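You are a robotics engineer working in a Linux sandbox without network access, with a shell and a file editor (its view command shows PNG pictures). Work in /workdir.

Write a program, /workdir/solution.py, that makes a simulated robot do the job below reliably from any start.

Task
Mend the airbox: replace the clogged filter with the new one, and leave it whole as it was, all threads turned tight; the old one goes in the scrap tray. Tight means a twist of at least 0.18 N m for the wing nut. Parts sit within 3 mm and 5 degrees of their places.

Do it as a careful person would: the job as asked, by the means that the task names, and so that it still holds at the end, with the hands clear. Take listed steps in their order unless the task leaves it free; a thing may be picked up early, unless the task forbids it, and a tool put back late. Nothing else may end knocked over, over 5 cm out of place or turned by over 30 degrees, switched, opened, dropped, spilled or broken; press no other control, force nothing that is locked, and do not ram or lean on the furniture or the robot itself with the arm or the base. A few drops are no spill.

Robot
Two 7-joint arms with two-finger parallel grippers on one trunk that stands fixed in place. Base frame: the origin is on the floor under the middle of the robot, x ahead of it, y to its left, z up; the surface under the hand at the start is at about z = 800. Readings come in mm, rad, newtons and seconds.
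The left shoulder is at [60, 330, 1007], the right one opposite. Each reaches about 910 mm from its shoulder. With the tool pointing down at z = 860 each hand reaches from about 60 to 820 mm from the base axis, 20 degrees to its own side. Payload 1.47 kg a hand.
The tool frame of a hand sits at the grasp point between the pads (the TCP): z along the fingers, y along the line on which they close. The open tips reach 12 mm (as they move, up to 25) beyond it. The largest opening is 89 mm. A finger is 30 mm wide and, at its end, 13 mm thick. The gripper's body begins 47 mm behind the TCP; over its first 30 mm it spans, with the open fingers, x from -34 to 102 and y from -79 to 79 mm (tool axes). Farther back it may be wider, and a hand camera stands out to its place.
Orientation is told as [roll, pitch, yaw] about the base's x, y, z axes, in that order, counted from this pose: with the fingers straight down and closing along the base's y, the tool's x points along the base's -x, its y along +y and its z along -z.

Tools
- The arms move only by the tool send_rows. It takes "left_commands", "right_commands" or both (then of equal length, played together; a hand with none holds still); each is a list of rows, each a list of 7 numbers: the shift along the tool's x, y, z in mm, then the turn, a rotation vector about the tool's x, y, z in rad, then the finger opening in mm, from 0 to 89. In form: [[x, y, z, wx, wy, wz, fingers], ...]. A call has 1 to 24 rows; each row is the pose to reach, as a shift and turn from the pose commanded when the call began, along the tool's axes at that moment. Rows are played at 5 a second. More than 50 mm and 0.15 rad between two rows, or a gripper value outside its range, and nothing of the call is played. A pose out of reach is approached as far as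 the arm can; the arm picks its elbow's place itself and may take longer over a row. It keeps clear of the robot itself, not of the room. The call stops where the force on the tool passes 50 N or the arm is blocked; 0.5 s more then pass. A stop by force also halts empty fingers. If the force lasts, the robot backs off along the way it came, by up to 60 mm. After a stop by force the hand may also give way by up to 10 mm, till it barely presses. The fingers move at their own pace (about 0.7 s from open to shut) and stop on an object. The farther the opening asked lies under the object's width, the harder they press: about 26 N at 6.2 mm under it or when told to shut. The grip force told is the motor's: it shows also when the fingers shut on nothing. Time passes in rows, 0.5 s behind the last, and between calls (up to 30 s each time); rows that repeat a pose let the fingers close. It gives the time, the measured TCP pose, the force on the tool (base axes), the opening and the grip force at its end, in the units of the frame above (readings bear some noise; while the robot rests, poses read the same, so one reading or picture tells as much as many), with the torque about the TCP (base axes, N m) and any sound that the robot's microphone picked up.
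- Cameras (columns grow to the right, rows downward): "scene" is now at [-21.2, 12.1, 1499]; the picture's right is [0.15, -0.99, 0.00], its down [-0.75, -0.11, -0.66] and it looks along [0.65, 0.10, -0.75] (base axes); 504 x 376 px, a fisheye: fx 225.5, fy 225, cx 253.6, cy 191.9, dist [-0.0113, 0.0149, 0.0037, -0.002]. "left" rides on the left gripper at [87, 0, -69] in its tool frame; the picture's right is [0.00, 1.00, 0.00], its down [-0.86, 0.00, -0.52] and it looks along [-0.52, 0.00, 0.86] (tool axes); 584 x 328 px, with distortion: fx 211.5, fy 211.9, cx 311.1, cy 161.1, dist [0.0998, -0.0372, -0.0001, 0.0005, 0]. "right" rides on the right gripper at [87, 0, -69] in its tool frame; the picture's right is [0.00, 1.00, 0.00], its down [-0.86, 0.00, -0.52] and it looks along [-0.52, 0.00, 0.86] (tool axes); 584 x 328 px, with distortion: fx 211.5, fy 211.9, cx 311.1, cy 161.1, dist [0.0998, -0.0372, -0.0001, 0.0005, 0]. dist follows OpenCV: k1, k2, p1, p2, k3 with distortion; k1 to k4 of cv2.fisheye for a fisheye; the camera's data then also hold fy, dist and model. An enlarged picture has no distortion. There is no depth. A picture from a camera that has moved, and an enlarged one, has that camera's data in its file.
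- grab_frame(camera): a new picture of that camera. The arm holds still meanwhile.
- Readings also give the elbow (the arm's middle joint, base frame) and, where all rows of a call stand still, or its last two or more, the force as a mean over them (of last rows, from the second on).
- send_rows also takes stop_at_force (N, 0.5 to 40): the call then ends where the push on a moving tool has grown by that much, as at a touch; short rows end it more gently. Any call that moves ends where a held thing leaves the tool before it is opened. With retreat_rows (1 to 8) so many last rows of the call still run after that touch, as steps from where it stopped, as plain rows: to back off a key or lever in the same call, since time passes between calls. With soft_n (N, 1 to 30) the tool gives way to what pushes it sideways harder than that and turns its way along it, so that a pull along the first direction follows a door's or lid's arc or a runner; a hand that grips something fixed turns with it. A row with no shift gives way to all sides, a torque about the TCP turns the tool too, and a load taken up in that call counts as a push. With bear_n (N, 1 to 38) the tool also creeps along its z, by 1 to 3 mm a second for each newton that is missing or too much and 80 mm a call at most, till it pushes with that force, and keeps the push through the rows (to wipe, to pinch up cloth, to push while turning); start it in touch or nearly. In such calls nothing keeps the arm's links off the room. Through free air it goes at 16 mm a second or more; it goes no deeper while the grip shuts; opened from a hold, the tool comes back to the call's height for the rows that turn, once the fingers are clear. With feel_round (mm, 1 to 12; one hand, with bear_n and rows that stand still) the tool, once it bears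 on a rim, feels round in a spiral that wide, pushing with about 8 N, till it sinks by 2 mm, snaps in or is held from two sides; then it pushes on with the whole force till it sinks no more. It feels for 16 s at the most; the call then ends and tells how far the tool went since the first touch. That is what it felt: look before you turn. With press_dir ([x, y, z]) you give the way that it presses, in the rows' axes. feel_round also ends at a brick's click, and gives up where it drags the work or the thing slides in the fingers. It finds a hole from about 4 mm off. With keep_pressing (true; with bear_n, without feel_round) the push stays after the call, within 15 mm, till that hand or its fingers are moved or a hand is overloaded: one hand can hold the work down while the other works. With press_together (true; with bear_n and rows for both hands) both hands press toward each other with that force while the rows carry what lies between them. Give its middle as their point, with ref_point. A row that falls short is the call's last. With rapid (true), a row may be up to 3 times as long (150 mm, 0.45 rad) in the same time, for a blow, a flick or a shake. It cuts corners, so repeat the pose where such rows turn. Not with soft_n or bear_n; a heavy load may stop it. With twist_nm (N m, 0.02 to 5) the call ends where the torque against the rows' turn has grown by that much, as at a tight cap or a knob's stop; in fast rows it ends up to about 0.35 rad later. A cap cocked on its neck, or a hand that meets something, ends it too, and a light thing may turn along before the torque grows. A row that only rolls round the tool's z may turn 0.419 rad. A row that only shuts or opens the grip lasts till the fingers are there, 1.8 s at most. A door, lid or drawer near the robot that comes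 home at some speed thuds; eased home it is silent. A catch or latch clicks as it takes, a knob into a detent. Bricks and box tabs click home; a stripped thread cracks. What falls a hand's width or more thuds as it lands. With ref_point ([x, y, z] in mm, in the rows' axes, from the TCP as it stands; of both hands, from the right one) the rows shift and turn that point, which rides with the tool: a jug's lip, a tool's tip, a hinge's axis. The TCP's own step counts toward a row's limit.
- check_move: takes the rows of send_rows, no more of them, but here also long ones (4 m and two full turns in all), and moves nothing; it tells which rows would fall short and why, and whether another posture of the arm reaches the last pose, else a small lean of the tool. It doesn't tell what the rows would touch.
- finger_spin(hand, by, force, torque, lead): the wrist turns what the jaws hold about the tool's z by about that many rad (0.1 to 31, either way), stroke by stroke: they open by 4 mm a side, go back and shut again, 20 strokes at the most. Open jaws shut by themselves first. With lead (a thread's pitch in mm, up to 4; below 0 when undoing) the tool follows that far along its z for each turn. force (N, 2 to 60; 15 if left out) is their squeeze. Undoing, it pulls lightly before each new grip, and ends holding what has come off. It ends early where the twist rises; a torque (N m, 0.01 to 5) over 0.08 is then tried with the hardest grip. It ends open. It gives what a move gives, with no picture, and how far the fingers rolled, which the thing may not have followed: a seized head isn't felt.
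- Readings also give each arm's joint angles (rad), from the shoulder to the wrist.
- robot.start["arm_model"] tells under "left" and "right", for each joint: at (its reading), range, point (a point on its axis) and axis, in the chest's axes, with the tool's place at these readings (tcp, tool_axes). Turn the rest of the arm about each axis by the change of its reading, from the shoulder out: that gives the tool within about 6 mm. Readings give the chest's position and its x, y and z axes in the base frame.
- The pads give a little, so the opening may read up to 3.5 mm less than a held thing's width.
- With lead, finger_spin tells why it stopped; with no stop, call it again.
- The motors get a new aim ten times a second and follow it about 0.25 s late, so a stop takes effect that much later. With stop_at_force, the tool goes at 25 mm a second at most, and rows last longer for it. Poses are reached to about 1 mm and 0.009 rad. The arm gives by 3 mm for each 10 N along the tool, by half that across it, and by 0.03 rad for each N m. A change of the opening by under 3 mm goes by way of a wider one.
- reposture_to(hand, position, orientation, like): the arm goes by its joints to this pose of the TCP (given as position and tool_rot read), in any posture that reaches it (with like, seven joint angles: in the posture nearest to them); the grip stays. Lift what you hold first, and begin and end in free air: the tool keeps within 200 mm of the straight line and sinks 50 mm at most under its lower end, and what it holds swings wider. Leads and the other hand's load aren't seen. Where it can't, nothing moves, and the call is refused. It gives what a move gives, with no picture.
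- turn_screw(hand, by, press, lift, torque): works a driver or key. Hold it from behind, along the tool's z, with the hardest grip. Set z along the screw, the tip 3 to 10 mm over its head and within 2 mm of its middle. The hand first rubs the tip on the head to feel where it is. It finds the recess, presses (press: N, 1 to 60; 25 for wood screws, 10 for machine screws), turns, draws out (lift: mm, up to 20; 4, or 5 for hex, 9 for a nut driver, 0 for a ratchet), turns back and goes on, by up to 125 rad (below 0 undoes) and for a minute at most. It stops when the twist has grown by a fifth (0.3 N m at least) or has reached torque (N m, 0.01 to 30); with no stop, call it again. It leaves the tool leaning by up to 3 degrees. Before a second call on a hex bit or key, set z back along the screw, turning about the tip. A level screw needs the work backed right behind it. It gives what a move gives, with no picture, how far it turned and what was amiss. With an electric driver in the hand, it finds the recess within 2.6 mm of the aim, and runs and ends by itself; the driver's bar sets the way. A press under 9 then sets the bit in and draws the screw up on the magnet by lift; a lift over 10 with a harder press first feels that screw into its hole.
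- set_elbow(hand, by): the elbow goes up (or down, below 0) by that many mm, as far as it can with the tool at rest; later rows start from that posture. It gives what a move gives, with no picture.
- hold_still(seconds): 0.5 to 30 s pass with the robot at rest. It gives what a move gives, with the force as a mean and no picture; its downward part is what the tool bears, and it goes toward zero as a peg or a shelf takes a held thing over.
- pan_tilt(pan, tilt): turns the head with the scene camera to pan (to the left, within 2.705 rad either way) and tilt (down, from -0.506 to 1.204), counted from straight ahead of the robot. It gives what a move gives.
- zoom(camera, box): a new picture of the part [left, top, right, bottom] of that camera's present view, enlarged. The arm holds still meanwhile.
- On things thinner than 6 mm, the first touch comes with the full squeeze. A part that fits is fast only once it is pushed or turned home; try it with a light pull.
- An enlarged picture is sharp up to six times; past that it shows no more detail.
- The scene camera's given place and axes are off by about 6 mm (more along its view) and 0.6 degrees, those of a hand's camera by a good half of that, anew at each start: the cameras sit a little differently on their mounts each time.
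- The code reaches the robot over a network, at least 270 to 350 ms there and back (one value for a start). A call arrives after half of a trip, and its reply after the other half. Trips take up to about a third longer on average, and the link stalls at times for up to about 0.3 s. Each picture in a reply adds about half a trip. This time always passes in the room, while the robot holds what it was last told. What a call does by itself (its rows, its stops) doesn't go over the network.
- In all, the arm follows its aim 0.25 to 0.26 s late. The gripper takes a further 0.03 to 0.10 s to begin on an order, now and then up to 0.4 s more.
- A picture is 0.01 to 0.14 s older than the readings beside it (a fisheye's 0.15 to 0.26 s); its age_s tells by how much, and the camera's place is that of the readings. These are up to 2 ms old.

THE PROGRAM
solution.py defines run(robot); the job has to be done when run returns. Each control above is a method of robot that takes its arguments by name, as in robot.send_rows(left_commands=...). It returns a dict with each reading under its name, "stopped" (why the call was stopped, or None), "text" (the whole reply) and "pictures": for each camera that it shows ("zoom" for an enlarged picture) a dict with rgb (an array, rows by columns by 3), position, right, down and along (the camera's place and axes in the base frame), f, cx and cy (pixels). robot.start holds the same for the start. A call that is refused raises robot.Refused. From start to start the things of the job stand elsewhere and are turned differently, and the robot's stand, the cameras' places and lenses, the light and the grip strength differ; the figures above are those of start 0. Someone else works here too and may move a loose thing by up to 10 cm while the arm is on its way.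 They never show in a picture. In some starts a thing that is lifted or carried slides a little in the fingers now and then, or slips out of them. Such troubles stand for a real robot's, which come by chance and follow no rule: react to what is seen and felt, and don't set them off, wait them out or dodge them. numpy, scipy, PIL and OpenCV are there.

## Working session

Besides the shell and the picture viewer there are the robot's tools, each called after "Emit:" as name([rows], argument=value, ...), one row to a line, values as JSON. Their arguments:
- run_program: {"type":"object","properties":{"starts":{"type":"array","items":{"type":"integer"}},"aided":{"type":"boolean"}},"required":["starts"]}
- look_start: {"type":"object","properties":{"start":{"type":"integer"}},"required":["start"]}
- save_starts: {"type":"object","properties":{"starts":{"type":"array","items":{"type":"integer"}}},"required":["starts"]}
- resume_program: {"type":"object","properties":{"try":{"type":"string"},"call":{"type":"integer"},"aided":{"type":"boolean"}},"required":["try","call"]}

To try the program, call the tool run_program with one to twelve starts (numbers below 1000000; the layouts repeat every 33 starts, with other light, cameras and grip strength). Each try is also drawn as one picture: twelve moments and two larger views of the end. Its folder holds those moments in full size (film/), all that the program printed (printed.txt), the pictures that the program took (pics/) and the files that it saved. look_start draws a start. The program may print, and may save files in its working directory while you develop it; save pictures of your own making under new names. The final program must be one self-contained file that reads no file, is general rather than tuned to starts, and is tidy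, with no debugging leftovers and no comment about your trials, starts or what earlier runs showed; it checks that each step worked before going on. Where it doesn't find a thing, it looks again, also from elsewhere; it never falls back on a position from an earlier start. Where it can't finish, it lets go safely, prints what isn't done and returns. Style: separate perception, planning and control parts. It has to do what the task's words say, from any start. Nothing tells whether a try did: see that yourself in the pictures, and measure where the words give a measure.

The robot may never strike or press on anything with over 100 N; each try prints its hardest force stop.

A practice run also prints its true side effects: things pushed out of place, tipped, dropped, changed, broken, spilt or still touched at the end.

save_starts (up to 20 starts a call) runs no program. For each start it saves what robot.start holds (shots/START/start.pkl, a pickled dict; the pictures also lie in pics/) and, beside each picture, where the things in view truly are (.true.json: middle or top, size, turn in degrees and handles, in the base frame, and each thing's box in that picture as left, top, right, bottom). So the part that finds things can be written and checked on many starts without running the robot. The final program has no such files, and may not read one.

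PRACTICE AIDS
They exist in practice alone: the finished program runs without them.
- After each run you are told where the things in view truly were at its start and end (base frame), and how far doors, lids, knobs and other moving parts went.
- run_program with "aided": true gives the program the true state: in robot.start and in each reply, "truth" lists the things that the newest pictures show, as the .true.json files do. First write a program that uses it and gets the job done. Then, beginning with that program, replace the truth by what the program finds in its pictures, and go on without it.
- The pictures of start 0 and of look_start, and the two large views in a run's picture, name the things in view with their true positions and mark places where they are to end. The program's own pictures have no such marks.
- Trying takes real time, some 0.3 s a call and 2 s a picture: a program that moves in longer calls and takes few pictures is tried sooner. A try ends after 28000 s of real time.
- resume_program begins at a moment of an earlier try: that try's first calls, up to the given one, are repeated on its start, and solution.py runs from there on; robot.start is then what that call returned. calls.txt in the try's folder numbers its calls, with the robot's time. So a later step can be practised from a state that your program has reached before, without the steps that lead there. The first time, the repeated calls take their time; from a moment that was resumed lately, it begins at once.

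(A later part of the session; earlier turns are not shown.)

```bash
cd /workdir && sed -n 1,400p src/e_control.py
```

```text
# ================================================================ control

BENCH_HEIGHT = 800.0
PITCH = 1.0             # of the stud's thread
TIGHT = 0.38            # N m: twice what the job asks, for the wrist's reading is noisy
HOVER = 35.0            # how far above its grip the hand is clear of a part
SURE = 0.4              # the likeness from which a part counts as seen
FIRST_TOUCH = {NEW_FILTER: 42.0, COVER: 65.0, NUT: 122.0}   # a part's height where it may miss and meet something
THREADED = {NEW_FILTER: 33.0, COVER: 54.0, NUT: 116.5}      # and the height that it gets to only on the stud


class Trouble(Exception):
    """The job can't go on."""


class Astray(Trouble):
    """A part isn't where it was expected: look for it and try again."""


class OutOfReach(Trouble):
    """The working arm has no way to take a part where it has to go."""


class Stuck(Trouble):
    """A part doesn't come off the stud."""


class Bench:
    """What is known of the bench and the things on it."""

    def __init__(self):
        self.box = None
        self.places = {}
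        self.edges, self.views, self.bad_spots = [], [], []

    @property
    def height(self):
        return self.box[2, 3]

    def things(self, without=None):
        return [(OPEN_BOX, self.box)] + [(part, frame) for part, frame in self.places.items() if part is not without]

    def seat(self, height, yaw=0.0):
        return upright(self.box[:3, 3] + height * UP, yaw)

    def rim(self, point):
        """How far a point is from the bench's nearest edge."""
        return min(distance - (point - self.box[:3, 3]) @ outward for outward, distance in self.edges)

    def grid(self):
        """Points spread over the bench round the airbox."""
        points = [self.box[:3, 3] + distance * heading(angle) for distance, count in ((0, 1), (170, 6), (330, 12))
                  for angle in np.linspace(0, 2 * np.pi, count, endpoint=False)]
        return [point for point in points if self.rim(point) > -40]

    def on_stud(self, frame):
        return np.linalg.norm(carry(inverse(frame), self.box[:3, 3] + 90 * UP)[:2]) < 14 and tilt_of(frame) < 0.6

    def move_box(self, box):
        """Notes a better estimate of the airbox's pose; what is on its stud goes along."""
        shift = box[:3, 3] - self.box[:3, 3]
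        self.places = {part: shifted(frame, shift * self.on_stud(frame)) for part, frame in self.places.items()}
        self.box = box

    def airbox(self):
        """The airbox's shape with what sits in it now."""
        for part in (COVER, NEW_FILTER, OLD_FILTER):
            if part in self.places and self.on_stud(self.places[part]):
                return assembly("airbox", (OPEN_BOX, 0), (part, SEATS[part]))
        return OPEN_BOX

    def in_tray(self, part, frame):
        x, y, z = carry(inverse(self.places[TRAY]), part.middle(frame))
        return abs(x) < 66 and abs(y) < 56 and z < TRAY_FLOOR + 5 + max(part.height / 2, part.radius)

    def seated(self, part, frame):
        return (apart(frame, self.box) < 3 and frame[2, 3] < self.height + SEATS[part] + 3
                and tilt_of(frame) < (0.2 if part is NUT else 0.045))

    def at_rest(self, part, frame):
        """A measured pose, made exactly upright and put on the bench or the tray's floor where it nearly is so."""
        if tilt_of(frame) < 0.07:
            frame = upright(frame[:3, 3], yaw_of(frame))
        gap = part.bottom(frame) - self.height - TRAY_FLOOR * (part is not TRAY and self.in_tray(part, frame))
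        return raised(frame, -gap) if gap < 3 else frame


class Arm:
    """One arm with its gripper and camera. It keeps track of the pose that it last asked for."""

    def __init__(self, robot, side):
        self.robot, self.side = robot, side
        self.reach = Reach(robot.start["arm_model"][side], np.array(robot.start["chest position"]))
        self.read(robot.start)
        self.aim, self.grip = self.measured, min(self.opening, 89.0)
        self.hold = None        # of the part that the fingers carry
        self.picture = robot.start["pictures"][side]
        self.mount = inverse(self.measured) @ View.given_frame(self.picture)
        self.calibrated = False

    def read(self, reply):
        rotation = Rotation.from_euler("xyz", reply[f"{self.side}_tool_rot"]).as_matrix() @ FINGERS_DOWN
        self.measured = pose(reply[f"{self.side}_position"], rotation)
        self.opening, self.joints = reply[f"{self.side}_opening"], reply[f"{self.side}_joint angles"]
        self.force, self.torque = (np.array(reply[f"{self.side}_{name}"]) for name in ("wrist_force", "torque"))

    def send(self, rows, **options):
        """Plays rows; tells whether they were played to the end."""
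        rows = [[float(value) for value in row] for row in rows]
        reply = self.robot.send_rows(**{f"{self.side}_commands": rows}, **options)
        self.read(reply)
        self.grip = rows[-1][6]
        self.aim = self.aim @ pose(rows[-1][:3], turn(rows[-1][3:6]))
        whole = not reply["stopped"] and "out of reach" not in reply["text"]
        if not whole or "bear_n" in options:
            self.aim = self.measured
        return whole

    def follow(self, goals, pace=36.0, grip=None, **options):
        """Moves through poses on straight lines, by `pace` mm a row at most; tells whether it got there."""
        grip = self.grip if grip is None else grip
        corners = [self.aim, *goals]
        legs = list(zip(corners, corners[1:]))
        lengths = [max(np.linalg.norm(end[:3, 3] - start[:3, 3]) / pace,
                       np.linalg.norm(turn_between(start, end)) / 0.125, 1e-6) for start, end in legs]
        marks = np.concatenate([[0], np.cumsum(lengths)])
        stations = []
        for mark in np.linspace(0, marks[-1], int(np.ceil(marks[-1])) + 1)[1:]:
            index = min(np.searchsorted(marks, mark), len(legs)) - 1
            (start, end), share = legs[index], (mark - marks[index]) / lengths[index]
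            stations.append(pose(start[:3, 3] + share * (end[:3, 3] - start[:3, 3]),
                                 start[:3, :3] @ turn(share * turn_between(start, end))))
        for first in range(0, len(stations), 24):
            rows = [[*carry(inverse(self.aim), station[:3, 3]), *turn_between(self.aim, station), grip]
                    for station in stations[first:first + 24]]
            if not self.send(rows, **options):
                return False
        return True

    def set_grip(self, opening):
        self.send([[0, 0, 0, 0, 0, 0, opening]] * 2)

    def reposture(self, tool, like):
        angles = Rotation.from_matrix(tool[:3, :3] @ FINGERS_DOWN).as_euler("xyz")
        reply = self.robot.reposture_to(hand=self.side, position=tool[:3, 3].tolist(), orientation=angles.tolist(),
                                        like=[float(angle) for angle in like])
        self.read(reply)
        self.aim = self.measured if reply["stopped"] else tool

    def settle(self, tool):
        """A small move to an exact pose. It also rids the tracked pose of what stops have left in it."""
        try:
            self.reposture(tool, self.joints)
        except self.robot.Refused:
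            self.follow([tool])

    def unfold_at(self, point, wind):
        """Goes by the joints to a pose high above the bench, in a posture that leaves every joint room."""
        tool = pose(point, tool_rotation(self.reach.spin_for(point, wind)))
        try:
            self.reposture(tool, self.reach.posture(tool))
        except self.robot.Refused:
            self.follow([at_height(self.aim, max(point[2], self.aim[2, 3]))])
            self.follow(self.reach.between(self.aim, tool, 12))

    def stand_aside(self):
        point = self.reach.shoulder + (250, 200 * np.sign(self.reach.shoulder[1]), 190)
        self.unfold_at(point, np.clip(self.reach.wind(self.aim), -2, 2))

    def view_of(self, picture, tool):
        return View(picture, tool @ self.mount, [(fingers(self.opening), tool)])

    def overview(self):
        return self.view_of(self.robot.grab_frame(camera=self.side)["pictures"][self.side], self.aim)

    def close_up(self, point, radius):
        """An enlarged picture of the ball round a point."""
        wide = self.view_of(self.picture, self.aim)
        half = np.clip(1.1 * radius * wide.pixels_per_mm(point), 40, (wide.size - 2) / 2)
        middle = np.clip(wide.project(point), half, wide.size - 1 - half)
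        box = [int(value) for value in (*(middle - half), *(middle + half))]
        return self.view_of(self.robot.zoom(camera=self.side, box=box)["pictures"]["zoom"], self.aim)


class Lookout:
    """Finds things with the cameras, moving the head and the working arm to see them."""

    def __init__(self, robot, bench):
        self.robot, self.bench = robot, bench

    def first_views(self, arms):
        """Sets of views of the bench: those of the start, then the head's with the arms out of the way."""
        yield [View(self.robot.start["pictures"]["scene"])] + [arm.view_of(arm.picture, arm.aim) for arm in arms]
        for arm in arms:
            arm.stand_aside()
        for pan in (0.2, -0.5, 0.9):
            self.robot.pan_tilt(pan=pan, tilt=0.85)
            yield [View(self.robot.grab_frame(camera="scene")["pictures"]["scene"])] + [arm.overview() for arm in arms]

    def find_all(self, arms):
        """The rough places of the airbox, the new filter and the tray."""
        bench = self.bench
        for views in self.first_views(arms):
            if bench.box is None:
                bench.box = self.best_of(views, CLOSED_BOX, upright((550, 100, BENCH_HEIGHT)), 480)
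            for part in (NEW_FILTER, TRAY):
                if bench.box is not None and part not in bench.places:
                    frame = self.best_of(views, part, bench.seat(0), 360)
                    if frame is not None:
                        bench.places[part] = frame
            if len(bench.places) == 2:
                return
        raise Trouble("can't see the airbox, the new filter and the tray")

    @staticmethod
    def best_of(views, part, rest, reach):
        sighting = agreed([one for view in views for one in search(view, part, rest, reach) if one.score > 0.28])
        return sighting.frame if sighting and sighting.score > 0.7 else None

    def measure(self, arm, part, guess, reach=12.0, slack=(5, 5, 1, 0.004, 0.004)):
        """Looks closely at a part near a pose. Gives its pose, or None where it isn't there."""
        others = self.bench.things(without=part)
        if arm.hold:
            others.append((arm.hold.part, arm.hold.part_at(arm.aim)))
        view = arm.close_up(part.middle(guess), np.hypot(part.radius, part.height / 2) + reach)
        slack = (*slack, 0.2 * bool(part.period or tilt_of(guess) > 0.1))
        starts = [guess] + [one.frame for one in search(view, part, guess, reach, others, count=2)]
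        frames = [refine([view], part, start, slack, others, reach=2.0) for start in starts]
        scores = np.array([likeness(view, part, frame, others)[0] for frame in frames])
        best = np.argmax(scores + 0.04 * (np.arange(len(scores)) == 0))
        return frames[best] if scores[best] > SURE else None

    @staticmethod
    def in_hand(arm):
        """The hold as it is now; unchanged where the part doesn't show between the fingers."""
        hold, part = arm.hold, arm.hold.part
        if hold.grip.loose:
            return hold
        view = arm.close_up(part.middle(hold.part_at(arm.aim)), part.radius + part.height / 4 + 10)
        sighting = search_in_hand(arm.view_of(view.picture, np.eye(4)), part, inverse(hold.tool))
        return Hold(part, hold.grip, inverse(sighting.frame)) if sighting.score > 0.25 else hold

    def spot(self, arm, part, near, reach):
        """Seeks a part round a point of the bench, from where the hand is. Gives its likeliest poses."""
        bench, others = self.bench, self.bench.things(without=part)
        view = arm.close_up(near + 30 * UP, reach + part.radius)
        found = search(view, part, upright(near), reach, others)
        if part in SEATS:
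            found += search(view, part, bench.seat(SEATS[part]), 8, others, count=1)
        twins = [frame for other, frame in others if {part, other} == {NEW_FILTER, OLD_FILTER}]

        def likeliest(sightings, least):
            return [one.frame for one in sorted(sightings, key=lambda one: -one.score)
                    if one.score > least and all(apart(one.frame, twin) > 30 for twin in twins)][:2]

        clear = likeliest(found, 0.55)
        yield from clear[:1]
        yield from likeliest(found + search_fallen(view, part, near, reach, bench.box, others), 0.33)


class Mechanic:
    """Does the steps of the job with one arm at a time, and checks each by sight and feel."""

    def __init__(self, robot):
        self.arms = [Arm(robot, side) for side in ("left", "right")]
        self.bench = Bench()
        self.lookout = Lookout(robot, self.bench)
        self.arm = self.planner = None

    # ---- getting about

    def caution(self, route):
        """Far from the airbox there may be tall things that aren't on the map: the hand goes there by feel."""
        bench = self.bench
        far = any(apart(tool, bench.box) > 290 and tool[2, 3] < bench.height + 190 for tool in route)
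        return {"stop_at_force": 10} if far else {}

    def travel(self, tool, grip):
        """Takes the empty hand over everything to above a pose."""
        arm = self.arm
        route = self.planner.route(arm.aim, tool, hand_cloud(max(grip, arm.opening)), self.planner.skyline())
        if not (arm.follow(route[:1]) and arm.follow(route, grip=grip, **self.caution(route))):
            self.unfold_toward(tool[:3, 3], arm.reach.wind(tool))
            if not arm.follow([raised(route[-1], 30), route[-1]], grip=grip, **self.caution(route[-1:])):
                raise OutOfReach("the arm can't get to where it has to work")

    def unfold_toward(self, point, wind):
        reach = self.arm.reach
        start = reach.shoulder + 420 * heading(reach.bearing(point))
        self.arm.unfold_at(np.array([*start[:2], self.bench.height + 320]), wind)

    def look_from(self, point, distance, wind=0.0, tilt=0.0):
        """Aims the hand at a point; tells whether the arm could."""
        tool = self.arm.reach.looking_at(point, distance, wind, tilt)
        if tool is None:
            return False
        try:
            self.travel(tool, 89)
        except OutOfReach:
            return False
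        return True

    def lower(self, tool, force=4.0, gently=10.0):
        """Goes down to a pose, slowly over its last part. Tells whether it met something first."""
        arm = self.arm
        if arm.aim[2, 3] > tool[2, 3] + gently + 1:
            if not arm.follow([raised(tool, gently)], pace=5, stop_at_force=force + 2):
                return True
        return not arm.follow([tool], pace=2, stop_at_force=force)

    def withdraw(self):
        self.look_from(self.bench.box[:3, 3], 300, tilt=0.4)

    # ---- finding things

    def get_ready(self):
        """Finds the things and chooses the arm that reaches them best."""
        bench = self.bench
        self.lookout.find_all(self.arms)
        bench.places.update({part: bench.seat(SEATS[part]) for part in (COVER, OLD_FILTER)})

        def strain(arm):
            distances = [np.linalg.norm((frame[:3, 3] - arm.reach.shoulder)[:2])
                         for frame in (bench.box, bench.places[NEW_FILTER], bench.places[TRAY])]
            return max(np.array(distances) / (660, 830, 790))

        self.work_with(min(self.arms, key=strain))
        if not self.arm.calibrated:
            raise Trouble("can't make out the airbox from close by")
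        for part in (NEW_FILTER, TRAY):
            self.find(part)
        bench.places[NUT] = bench.seat(NUT_SEAT)

    def work_with(self, arm):
        if self.arm:
            self.withdraw()
        self.arm, self.planner = arm, Planner(arm.reach, self.bench)
        self.idle_arm().stand_aside()
        self.unfold_toward(self.bench.box[:3, 3], np.copysign(2.2, arm.reach.wind(arm.aim)))
        for _ in range(2):
            if not arm.calibrated:
                self.survey()

    def idle_arm(self):
        return next(arm for arm in self.arms if arm is not self.arm)

    def survey(self):
        """Looks at the airbox from all round: that shows the camera's mount, the stud and the bench's edges."""
        arm, bench, airbox = self.arm, self.bench, self.bench.airbox()
        side = np.sign(arm.reach.wind(arm.aim))
        tools, seen, pictures = [], [], []
        for wind, distance, tilt in ((2.4, 130, 0), (2.4, 65, 0), (1.2, 65, 0), (0, 65, 0), (0, 90, 0.45),
                                     (0, 130, 0), (-1.2, 65, 0), (-2.4, 65, 0), (-2.4, 130, 0)):
            if not tools:
                distance = 130
            if not self.look_from(carry(bench.box, 110 * UP), distance, side * wind, tilt):
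                continue
            pictures.append((arm.overview().picture, arm.aim))
            view = arm.close_up(carry(bench.box, 65 * UP), 75 if tools else 130)
            guess = bench.box if tools else next((one.frame for one in search(view, airbox, bench.box, 55)), bench.box)
            frame = refine([view], airbox, nearest_turn(guess, bench.box), (8, 8, 8, 0.02, 0.02, 0.1), reach=4)
            if likeness(view, airbox, frame)[0] > SURE:
                tools.append(arm.aim)
                seen.append(inverse(view.frame) @ frame)
                mount, box = calibrate(arm.mount, tools, seen, frame, BENCH_HEIGHT)
                bench.move_box(box)
        if len(tools) >= 4:
            arm.mount, arm.calibrated = mount, True
            bench.views += [arm.view_of(picture, tool) for picture, tool in pictures]
            bench.edges = bench_edges(bench.views, bench.box[:3, 3])

    def find(self, part):
        """Looks for a part near where it was last known, then from other sides and farther round."""
        bench, arm = self.bench, self.arm
        centre = np.array([*part.middle(bench.places[part])[:2], bench.height])
        around = sorted(bench.grid(), key=lambda point: np.linalg.norm(point - centre))
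        for near, wind in [(centre, 0), (centre, 1.9), (centre, -1.9)] + [(point, 0) for point in around]:
            if not self.look_from(near, 215, wind):
                continue
            for guess in self.lookout.spot(arm, part, near, 125):
                middle = part.middle(guess)
                views = [arm.close_up(middle, np.hypot(part.radius, part.height / 2) + 15) for side in (-0.6, 0.6)
                         if self.look_from(middle, 100 + part.radius, wind + side)]
                sighting = views and pin_down(views, part, guess, bench.things(without=part))
                if sighting and sighting.score > SURE:
                    bench.places[part] = bench.at_rest(part, sighting.frame)
                    return
        raise Trouble(f"can't find the {part.name}")

    def find_loose_things(self):
        for part, frame in list(self.bench.places.items()):
            if not self.bench.on_stud(frame):
                self.find(part)

    def confirm(self, part, **options):
        """Measures a part where it should be."""
        guess = self.bench.places[part]
        frame = self.lookout.measure(self.arm, part, guess, **options)
        if frame is None:
            raise Astray(f"the {part.name} isn't where it was")
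```

```bash
cd /workdir && sed -n 400,770p src/e_control.py; cat hook.py; cat mess.py; cat ev.sh; cat ed.py
```

```text
            raise Astray(f"the {part.name} isn't where it was")
        self.bench.places[part] = nearest_turn(frame, guess) if part.period else frame
        return self.bench.places[part]

    # ---- moving things

    def bring(self, part, goals, arrived):
        """Takes a part to one of the places, again and again till it is seen to have arrived."""
        for _ in range(10):
            if arrived(self.bench.places[part]):
                return
            try:
                self.move(part, goals)
            except (Astray, Stuck) as trouble:
                if part is NUT and isinstance(trouble, Stuck):
                    raise
                self.find(part)
        raise Trouble(f"the {part.name} doesn't get to its place")

    def move(self, part, wanted):
        """Takes a part to one of the places with either arm or, failing that, to a spot where it lies better."""
        planners = [self.planner, Planner(self.idle_arm().reach, self.bench)]
        for goals, planner in itertools.product((wanted, parking, on_its_side), planners):
            if planner.plan_grasp(part, goals):
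                break
        else:
            raise OutOfReach(f"no way to take the {part.name}")
        if planner is not self.planner:
            self.work_with(self.idle_arm())
        self.take(part, goals)
        if goals is on_its_side:
            self.bench.bad_spots.append(self.bench.places[part])
        if not any(map(self.put, (goals, parking, on_its_side))):
            raise Trouble(f"can't set the {part.name} down")
        if tilt_of(self.bench.places[part]) > 0.1:
            self.find(part)
        else:
            self.confirm(part, slack=(5, 5, 4, 0.05, 0.05))

    def take(self, part, goals):
        """Grips a part in a way that lets it be put in one of the places."""
        arm, bench = self.arm, self.bench
        for _ in range(4):
            plan = self.planner.plan_grasp(part, goals)
            if plan is None:
                raise Astray(f"the {part.name} lies where this arm can't take it")
            planned, hold = plan
            bench.places[part], grip = planned, hold.grip
            self.travel(raised(hold.tool_at(planned), HOVER), grip.opening)
            arm.settle(arm.aim)
            frame = self.confirm(part)
            if apart(frame, planned) < 6 and np.linalg.norm(turn_between(frame, planned)) < 0.25:
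                break
        else:
            raise Astray(f"the {part.name} doesn't stay put")
        tool = hold.tool_at(at_height(bench.at_rest(part, frame), planned[2, 3]))
        arm.follow([at_height(tool, arm.aim[2, 3])])
        if self.lower(tool, force=5, gently=0):
            blocked = arm.aim[2, 3] > tool[2, 3] + 3.5
            arm.follow([raised(arm.aim, 40 if blocked else 2)])
            if blocked:
                self.find_loose_things()
                raise Astray(f"the fingers met something on their way to the {part.name}")
        with suppress(Astray):
            tool = hold.tool_at(bench.at_rest(part, self.confirm(part, reach=6)))
        if apart(tool, arm.aim) > 1.2:
            arm.follow([at_height(tool, arm.aim[2, 3])], pace=3, stop_at_force=5)
        arm.set_grip(max(grip.width - 15, 0))
        if not grip.fits(arm.opening):
            arm.set_grip(grip.opening)
            raise Astray(f"the fingers didn't close on the {part.name}")
        arm.hold = hold

    def carry_along(self, route, **options):
        """Moves with a part in hand; raises Astray where it has slipped out."""
        whole = self.arm.follow(route, **options)
        self.check_hold()
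        return whole

    def check_hold(self):
        arm, hold = self.arm, self.arm.hold
        if arm.opening < max(hold.grip.width - 5, 1.2):
            self.bench.places[hold.part], arm.hold = at_height(hold.part_at(arm.aim), self.bench.height), None
            raise Astray(f"the {hold.part.name} slipped out of the fingers")

    def release(self):
        """Opens the fingers and lifts them off the part."""
        arm, hold = self.arm, self.arm.hold
        arm.set_grip(hold.grip.opening)
        arm.hold = None
        arm.follow([raised(arm.aim, HOVER)], pace=20)

    def put(self, goals):
        """Carries the held part to one of the places, sets it down by feel and lets go; tells whether it could."""
        arm, bench, part = self.arm, self.bench, self.arm.hold.part
        if bench.on_stud(bench.places[part]) and not self.carry_along([raised(arm.aim, 10)], pace=4, stop_at_force=12):
            self.release()
            raise Stuck(f"the {part.name} doesn't come off")
        for _ in range(5):
            goal, route = self.planner.choose_place(arm.aim, arm.hold, goals)
            if goal is None:
                break
            if not self.carry_along(route, pace=26, **self.caution(route)):
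                continue
            arm.hold = self.lookout.in_hand(arm)
            if self.fit(goal) if bench.on_stud(goal) else self.set_down(goal):
                bench.places[part], tool = goal, arm.hold.tool_at(goal)
                self.release()
                arm.settle(at_height(tool, arm.aim[2, 3]))
                return True
        return False

    def foot_height(self):
        return self.arm.hold.part_at(self.arm.measured)[2, 3] - self.bench.height

    def lower_part(self, frame, **options):
        touched = self.lower(self.arm.hold.tool_at(frame), **options)
        self.check_hold()
        return touched

    def tray_stayed(self):
        """Looks past the held part at the tray; tells whether it is still where it was."""
        arm, bench = self.arm, self.bench
        before = bench.places[TRAY]
        for rise in (0, 70):
            self.carry_along([raised(arm.aim, rise)])
            now = self.lookout.measure(arm, TRAY, before, reach=115, slack=free_slack(TRAY)[:5])
            if now is not None:
                bench.places[TRAY] = bench.at_rest(TRAY, now)
                break
        return apart(before, bench.places[TRAY]) < 12

    def set_down(self, goal):
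        """Lowers the held part onto the bench or into the tray; tells whether it stands there."""
        arm, bench = self.arm, self.bench
        if bench.in_tray(arm.hold.part, goal) and not self.tray_stayed():
            return False
        self.carry_along([at_height(arm.hold.tool_at(goal), arm.aim[2, 3])])
        if self.lower_part(raised(goal, -8), force=3, gently=16):
            floor = goal[2, 3] - bench.height
            if self.foot_height() > floor + 5:
                arm.hold = self.lookout.in_hand(arm)
            if self.foot_height() < floor + 6:
                return True
        bench.bad_spots.append(goal)
        return False

    def fit(self, goal):
        """Lowers the held part over the stud, feeling round for the hole; tells whether it went on."""
        arm, bench, part = self.arm, self.bench, self.arm.hold.part
        offsets = [np.zeros(3)] + [radius * heading(2 * np.pi * 2 * index / count)
                                   for radius, count in ((1.3, 5), (2.6, 9)) for index in range(count)]
        self.carry_along([at_height(arm.hold.tool_at(goal), arm.aim[2, 3])])
        for offset in offsets:
            frame = shifted(goal, offset)
            above = arm.hold.tool_at(at_height(frame, bench.height + FIRST_TOUCH[part] + 5))
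            self.carry_along([above], pace=12)
            arm.settle(above)
            if not self.lower_part(at_height(frame, bench.height + THREADED[part]), gently=99):
                for force in (4, 9):
                    self.lower_part(raised(frame, -5), force=force)
                    if self.foot_height() < SEATS[part] + 3:
                        break
                return True
            self.carry_along([at_height(arm.aim, above[2, 3])], pace=12)
            arm.hold = self.lookout.in_hand(arm)
            if self.foot_height() < FIRST_TOUCH[part]:
                return False
        return False

    def park(self, part):
        self.bring(part, parking, lambda frame: self.planner.stands_free(part, frame))

    def scrap(self, part):
        self.bring(part, in_the_tray, lambda frame: self.bench.in_tray(part, frame))

    def seat(self, part):
        self.bring(part, on_the_stud, lambda frame: self.bench.seated(part, frame))

    # ---- turning the nut

    def see_nut(self):
        """The nut's pose on the stud."""
        bench = self.bench
        expected = bench.places[NUT][2, 3] - bench.height
        for wind in (0.0, 1.2, -1.2):
            self.look_from(carry(bench.box, 110 * UP), 60, wind)
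            nut = self.lookout.measure(self.arm, NUT, bench.seat(expected), reach=3, slack=(1, 1, 3, 0.02, 0.02))
            if nut is not None and apart(nut, bench.box) < 4:
                height = np.clip(nut[2, 3] - bench.height, NUT_SEAT, NUT_LOOSE)
                return bench.seat(min((NUT_SEAT, NUT_LOOSE, height + 1.5), key=lambda z: abs(z - height)), yaw_of(nut))
        raise Astray("the wing nut isn't on the stud")

    def go_to_nut(self):
        """Puts the open fingers round the nut, along its wings."""
        arm, bench = self.arm, self.bench
        middle = bench.seat(0, arm.reach.spin_for(bench.box[:3, 3], 0))
        bench.places[NUT] = nearest_turn(self.see_nut(), middle)
        tool = grasp(NUT, BY_HUB).tool_at(bench.places[NUT])
        self.travel(raised(tool, 25), BY_HUB.opening)
        arm.settle(raised(tool, 25))
        if self.lower(tool, force=5, gently=0):
            raise Astray("the fingers can't get round the wing nut")

    def leave_nut(self):
        """Opens the fingers and lifts them off the nut, noting how it stands."""
        arm = self.arm
        nut = grasp(NUT, BY_HUB).part_at(arm.aim)
        self.bench.places[NUT] = self.bench.seat(np.clip(nut[2, 3] - self.bench.height, NUT_SEAT, NUT_LOOSE), yaw_of(nut))
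        arm.set_grip(max(BY_HUB.opening, arm.opening + 8))
        arm.follow([raised(arm.aim, 30)])

    def stroke(self, angle, press=0.0, **options):
        """Grips the nut and turns it along its thread; above 0 undoes. Tells whether it turned all the way."""
        count = 1 + int(abs(angle) / 0.4)
        rows = [[0, 0, 0, 0, 0, 0, 0]] * 2 + [[0, 0, press, 0, 0, 0, 0]] * bool(press)
        rows += [[0, 0, press - PITCH * part / (2 * np.pi), 0, 0, -part, 0]
                 for part in np.linspace(0, angle, count + 1)[1:]]
        whole = self.arm.send(rows + rows[-1:], **options)
        if abs(self.arm.opening - BY_HUB.width) > 4:
            raise Astray("the fingers don't hold the wing nut by its hub")
        return whole

    def wind_back(self, angle, rise=0.0):
        """Opens the fingers and turns them back for the next stroke."""
        rows = [[0, 0, -rise, 0, 0, -part, BY_HUB.opening] for part in np.linspace(0, angle, 2 + int(abs(angle) / 0.4))]
        self.arm.send([[0, 0, 0, 0, 0, 0, BY_HUB.opening]] * bool(rise) + rows)

    def nut_is_free(self):
        """Pulls lightly at the held nut."""
        self.arm.send([[0, 0, -4.5, 0, 0, 0, 0]] * 4)
        free = self.arm.force[2] > -2.8
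        self.arm.send([[0, 0, 4.5, 0, 0, 0, 0]])
        return free

    def unscrew(self):
        arm = self.arm
        top = grasp(NUT, BY_HUB).tool_at(self.bench.seat(NUT_LOOSE))[2, 3]
        for count in range(30):
            self.stroke(np.pi / 2 - arm.reach.wind(arm.aim))
            if (count % 4 == 3 or arm.aim[2, 3] > top - 0.4) and self.nut_is_free():
                return
            self.wind_back(-np.pi, rise=min(0, top - arm.aim[2, 3]))
        raise Stuck("the wing nut doesn't come loose")

    def start_thread(self):
        arm = self.arm
        self.stroke(-np.pi / 2 - arm.reach.wind(arm.aim), press=1.2, twist_nm=0.25)
        self.wind_back(np.pi, rise=1.2)
        for press in (1.2, 1.5, 1.8, 2.1, 2.4):
            self.stroke(-np.pi / 2 - arm.reach.wind(arm.aim), press=press, twist_nm=0.25)
            self.wind_back(np.pi, rise=press)
            arm.set_grip(0)
            if not self.nut_is_free():
                return
        raise Astray("the wing nut's thread doesn't catch")

    def screw_tight(self):
        arm = self.arm
        if self.bench.places[NUT][2, 3] > self.bench.height + NUT_LOOSE - 1:
            self.start_thread()
        for _ in range(24):
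            if not self.stroke(-np.pi / 2 - arm.reach.wind(arm.aim), twist_nm=0.22) and self.pull_tight():
                return
            self.wind_back(np.pi)
        raise Astray("the wing nut doesn't get tight")

    def pull_tight(self):
        """Turns on in small steps, reading the twist; False where the wrist has to go back first."""
        arm = self.arm
        while arm.reach.wind(arm.aim) > -2.5:
            if not arm.send([[0, 0, 0, 0, 0, 0.11, 0]] * 3):
                return False
            if arm.torque[2] > TIGHT:
                arm.send([[0, 0, 0, 0, 0, 0.02, 0]] * 3)
                if arm.torque[2] > TIGHT - 0.05:
                    return True
        return False

    def turn_nut(self, action):
        if self.arm.reach.stretch(pose(carry(self.bench.box, 180 * UP), FINGERS_DOWN)) > MOST_STRETCH:
            self.work_with(self.idle_arm())
        self.go_to_nut()
        try:
            action()
        finally:
            self.leave_nut()

    # ---- the job

    def remove_nut(self):
        bench = self.bench
        for _ in range(4):
            try:
                if bench.on_stud(bench.places[NUT]):
                    self.turn_nut(self.unscrew)
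                    bench.places[NUT] = self.see_nut()
                self.park(NUT)
                return
            except (Astray, Stuck):
                self.find(NUT)
            except OutOfReach:
                if not bench.on_stud(bench.places[NUT]):
                    return
        raise Trouble("the wing nut doesn't come off")

    def free_nut(self):
        """Moves the nut out of a cramped spot. The emptier the airbox, the more room there is for that."""
        with suppress(OutOfReach):
            self.park(NUT)

    def refit(self, part):
        self.free_nut()
        self.seat(part)

    def refit_nut(self):
        for _ in range(5):
            try:
                self.seat(NUT)
                self.turn_nut(self.screw_tight)
                if self.see_nut()[2, 3] < self.bench.height + NUT_SEAT + 4.5:
                    return
                self.remove_nut()
            except Astray:
                self.find(NUT)
            except OutOfReach:
                self.park(COVER)
                self.refit(COVER)
        raise Trouble("the wing nut doesn't get tight on the cover")

    def check_scrap(self):
        """Makes sure that the clogged filter is still in the tray."""
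        for part in (TRAY, OLD_FILTER):
            self.find(part)
        self.scrap(OLD_FILTER)

    def let_go(self):
        """Sets down whatever is held and takes the hand clear."""
        if self.arm is None:
            return
        if self.arm.hold:
            with suppress(Trouble):
                self.put(parking)
        if self.arm.hold:
            self.lower(self.arm.hold.tool_at(self.bench.places[self.arm.hold.part]), force=3)
            self.release()
        self.withdraw()


def run(robot):
    mechanic = Mechanic(robot)
    steps = [("find the things", mechanic.get_ready),
             ("take off the wing nut", mechanic.remove_nut),
             ("take off the cover", lambda: mechanic.park(COVER)),
             ("put the clogged filter in the scrap tray", lambda: mechanic.scrap(OLD_FILTER)),
             ("put in the new filter", lambda: mechanic.refit(NEW_FILTER)),
             ("put the cover back", lambda: mechanic.refit(COVER)),
             ("put the wing nut back and turn it tight", mechanic.refit_nut),
             ("check that the clogged filter is in the tray", mechanic.check_scrap)]
    for index, (_, step) in enumerate(steps):
        try:
            step()
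        except (Trouble, robot.Refused) as trouble:
            print(f"Stopped: {trouble}. Not done: {'; '.join(name for name, _ in steps[index:])}.")
            break
    else:
        print("The airbox is mended.")
    with suppress(robot.Refused):
        mechanic.let_go()

# ---------------- development hook (never in the final file)
import pickle as _pk, time as _tm, traceback as _tb
np.set_printoptions(precision=2,suppress=True,linewidth=220)
_S=dict(t=0,truth={},n=0,call=0,depth=0,tt={},ev=[],f=open('log.txt','w'))
_NAMES={'wing nut':'wing nut','cover':'grey airbox cover','new filter':'new filter','clogged filter':'clogged filter','scrap tray':'scrap tray'}
def _ps(T): return 'None' if T is None else '[%.1f %.1f %.1f y%.0f t%.1f]'%(*T[:3,3],np.degrees(yaw_of(T)),np.degrees(tilt_of(T)))
def _tr(part):
    t=_S['truth'].get(_NAMES.get(part.name))
    return '' if t is None else 'TRUE[%d %d %d y%d t%d]@%d'%(*t['centre'][:2],t['foot_top_z'][0],t['yaw'],t['tilt'],_S['tt'][t['name']])
def _log(*a): print('%3d %5.1f'%(_S['call'],_S['t']),' '*_S['depth'],*a,flush=True,file=_S['f'])
class _Proxy:
    def __init__(s,r): s._r=r; s.start=r.start; s.Refused=r.Refused
    def __getattr__(s,n):
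        f=getattr(s._r,n)
        def g(**k):
            try: r=f(**k)
            except s.Refused as e: _log('REFUSED',n,e); raise
            _S['call']+=1; _S['t']=r.get('time_s',_S['t'])
            for t in r.get('truth',[]):
                if 'centre' in t:
                    o=_S['truth'].get(t['name']); m=_S.get('m'); h=m and m.arm and m.arm.hold
                    if o and t['name'] in _NAMES.values() and not(h and _NAMES[h.part.name]==t['name']) and np.linalg.norm(np.subtract(o['centre'],t['centre']))>6: _log('JUMP',t['name'],o['centre'],'->',t['centre'],'tilt',t['tilt'])
                    _S['truth'][t['name']]=t; _S['tt'][t['name']]=_S['call']
            x=[l for l in r['text'].split('\n') if any(w in l for w in('out of reach','sound','heard','thud','click','crack'))]
            st=r.get('stopped')
            if st and ('changed by as much' in st or 'torque grew' in st): st=None
            if st or x: _log('!',n,(st or '')[:150],x or '')
            return r
        return g
def _wrap(cls,name,after=None,before=None):
    f=getattr(cls,name); static=isinstance(cls.__dict__[name],staticmethod)
    def g(*a,**k):
        if before: before(*a,**k)
        _S['depth']+=1
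        try: r=f(*a,**k)
        except Trouble as e:
            if not getattr(e,'told',0): e.told=1; _log('EXC',name,type(e).__name__,e)
            raise
        finally: _S['depth']-=1
        if after: after(r,*a,**k)
        return r
    setattr(cls,name,staticmethod(g) if static else g)
def _save(v,arm,*a,**k):
    _S['n']+=1; _S['view']=v
    _pk.dump(dict(picture={**v.picture,'rgb':cv2.imencode('.png',v.picture['rgb'])[1]},frame=v.frame,tool=arm.aim,measured=arm.measured,opening=arm.opening,truth=dict(_S['truth']),things=[(p.name,f) for p,f in _S['m'].bench.places.items()],box=_S['m'].bench.box,hold=arm.hold and (arm.hold.part.name,arm.hold.tool)),open('v%03d.pkl'%_S['call'],'wb'))
_wrap(Arm,'close_up',_save); _wrap(Arm,'overview',_save)
_wrap(Lookout,'measure',lambda r,s,arm,p,g,**k:_log('measure',p.name,_ps(r),'%.2f'%(likeness(_S['view'],p,g if r is None else r,s.bench.things(p)+([(arm.hold.part,arm.hold.part_at(arm.aim))] if arm.hold else []))[0]),'guess',_ps(g),_tr(p)))
_wrap(Lookout,'in_hand',lambda r,arm:_log('in_hand',r.part.name,'d',inverse(r.tool)[:3,3]-inverse(arm.hold.tool)[:3,3],'rot',np.degrees(Rotation.from_matrix(r.tool[:3,:3].T@arm.hold.tool[:3,:3]).as_rotvec()),_ps(r.part_at(arm.aim)),'%.2f'%likeness(_S['view'],r.part,r.part_at(arm.aim))[0],'open',arm.opening,_tr(r.part)))
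_wrap(Lookout,'find_all',lambda r,s,a:_log('found',_ps(s.bench.box),[(p.name,_ps(f)) for p,f in s.bench.places.items()]))
_cal=calibrate
def calibrate(mount,tools,seen,box,bench):
    m,b=_cal(mount,tools,seen,box,bench)
    _S['cal']=(inverse(mount)@m,[carry(t@m@s,95*UP)-carry(b,95*UP) for t,s in zip(tools,seen)])
    return m,b
_wrap(Mechanic,'survey',lambda r,s:_log('survey',s.arm.side,_ps(s.bench.box),_tr(COVER),'mount',_S['cal'][0][:3,3],'n',len(_S['cal'][1]),'res %.1f'%np.std(_S['cal'][1]),'edges',[(round(np.degrees(np.arctan2(o[1],o[0]))),int(d)) for o,d in s.bench.edges]))
_wrap(Mechanic,'find',lambda r,s,p:_log('find',p.name,_ps(s.bench.places[p]),_tr(p)))
_wrap(Mechanic,'take',lambda r,s,p,pl:_log('TOOK',p.name,'g%d tilt %.0f wind %.1f stretch %.2f'%([g is s.arm.hold.grip for g in GRIPS[p]].index(True),180-np.degrees(tilt_of(s.arm.hold.tool)),s.arm.reach.wind(s.arm.aim),s.arm.reach.stretch(s.arm.aim)),'open',s.arm.opening,'F',s.arm.force,'q',s.arm.joints))
_wrap(Mechanic,'release',lambda r,s:_log('PUT',_S['p'].name,_ps(s.bench.places[_S['p']]),_tr(_S['p'])),lambda s:_S.update(p=s.arm.hold.part))
_wrap(Mechanic,'put'); _wrap(Mechanic,'move'); _wrap(Mechanic,'work_with',lambda r,s,a:_log('ARM',a.side)); _wrap(Mechanic,'turn_nut'); _wrap(Mechanic,'see_nut'); _wrap(Mechanic,'bring'); _wrap(Mechanic,'travel')
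_wrap(Mechanic,'lower',lambda r,s,t,**k:r and _log('touch z %.1f of %.1f'%(s.arm.measured[2,3],t[2,3]),'F',s.arm.force,_tr(s.arm.hold.part) if s.arm.hold else ''))
_wrap(Mechanic,'stroke',lambda r,s,a,**k:_log('stroke %.2f z %.1f'%(a,s.arm.aim[2,3]),r,'open',s.arm.opening,'F',s.arm.force,'T',s.arm.torque[2],_tr(NUT)))
_wrap(Mechanic,'nut_is_free',lambda r,s:_log('free',r))
_wrap(Mechanic,'pull_tight',lambda r,s:_log('tight',r,s.arm.torque,s.arm.force,_tr(NUT)))
_init=Mechanic.__init__
def _i(s,robot): _S['m']=s; _init(s,robot)
Mechanic.__init__=_i
_run=run
def run(robot):
    _S['rng']=np.random.default_rng(int(robot.start['pictures']['scene']['rgb'].sum()))
    if '_inject' in globals(): _inject()
    t=_tm.process_time(); _run(_Proxy(robot)); _log('END cpu %.0f'%(_tm.process_time()-t),[_tr(p) for p in(NUT,COVER,NEW_FILTER,OLD_FILTER,TRAY)])

_pin=pin_down
def pin_down(views,part,guess,others):
    r=_pin(views,part,guess,others); _log('pin',part.name,_ps(r.frame),'%.2f'%r.score,'guess',_ps(guess),_tr(part)); return r

def _run(robot):
    m=Mechanic(robot); rng=_S['rng']; b=m.bench; t0=_tm.process_time()
    find=Mechanic.find
    def limited(s,p):
        if _S['call']>560 or _tm.process_time()-t0>1000: raise Trouble('harness limit')
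        find(s,p)
    Mechanic.find=limited
    def mess(part,tilt):
        sky=m.planner.skyline(without=part); pl=[]
        while len(pl)<10:
            pt=b.box[:3,3]+rng.uniform(70,175)*heading(rng.uniform(0,7))
            if b.rim(pt)>40+part.radius and sky.headroom(pt+UP+part.cloud*(1.15,1.15,0),6)>0: pl.append(Place(upright(pt,rng.uniform(0,7)),40*len(pl),30,tilt))
        goals=lambda p,q,f:pl
        if not m.planner.plan_grasp(part,goals): _log('MESS none',part.name); return
        try:
            m.take(part,goals); m.put(goals)
        except Astray: pass
        m.withdraw(); _log('MESS',part.name,_tr(part)); m.find(part)
    try:
        m.get_ready(); m.turn_nut(m.unscrew); b.places[NUT]=m.see_nut(); m.park(NUT)
        mess(NUT,1.1)
        if rng.random()<0.4: mess(NUT,2.1)
        m.free_nut()
        mess(COVER,1.2)
        if rng.random()<0.5: mess(COVER,rng.choice([2.2,2.9]))
        m.park(COVER); mess(OLD_FILTER,1.2); m.scrap(OLD_FILTER); mess(NEW_FILTER,1.2)
        m.refit(NEW_FILTER); m.refit(COVER); m.seat(NUT); _log('ALLDONE')
    except Trouble as e: print('Stopped',e); _log('STOPPED',e)
    m.let_go()
# notable events of a run number
for d in $(ls -d runs/$1_start* | sort -V); do echo "== $d nutmiss $(grep -c 'touch z 94[3-9]' $d/log.txt) $(grep -h 'tight True' $d/log.txt | awk '{print $1,$7,$8}') $(grep survey $d/log.txt | sed -E 's/.*survey (l|r).* (n [0-9].*)/\1 \2/')"; grep -E "JUMP|EXC|REFUSED|None|  ! |INJECT${2:+|$2}" $d/log.txt | sed -E 's/ q \[.*//; s/ +/ /g; s/; the commanded pose is now the measured one//' | cut -c1-170 | head -${3:-14}; done
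def sub(f,a,b):
    s=open(f).read(); assert s.count(a)==1,(f,s.count(a),a); open(f,'w').write(s.replace(a,b))
def between(f,a,b,new):
    s=open(f).read(); assert s.count(a)==1,(f,s.count(a),a); i=s.index(a); j=s.index(b,i) if b else len(s); open(f,'w').write(s[:i]+new+s[j:])
G,S,P,L,C=['src/'+n for n in('a_geom.py','b_shapes.py','c_percept.py','d_plan.py','e_control.py')]
```

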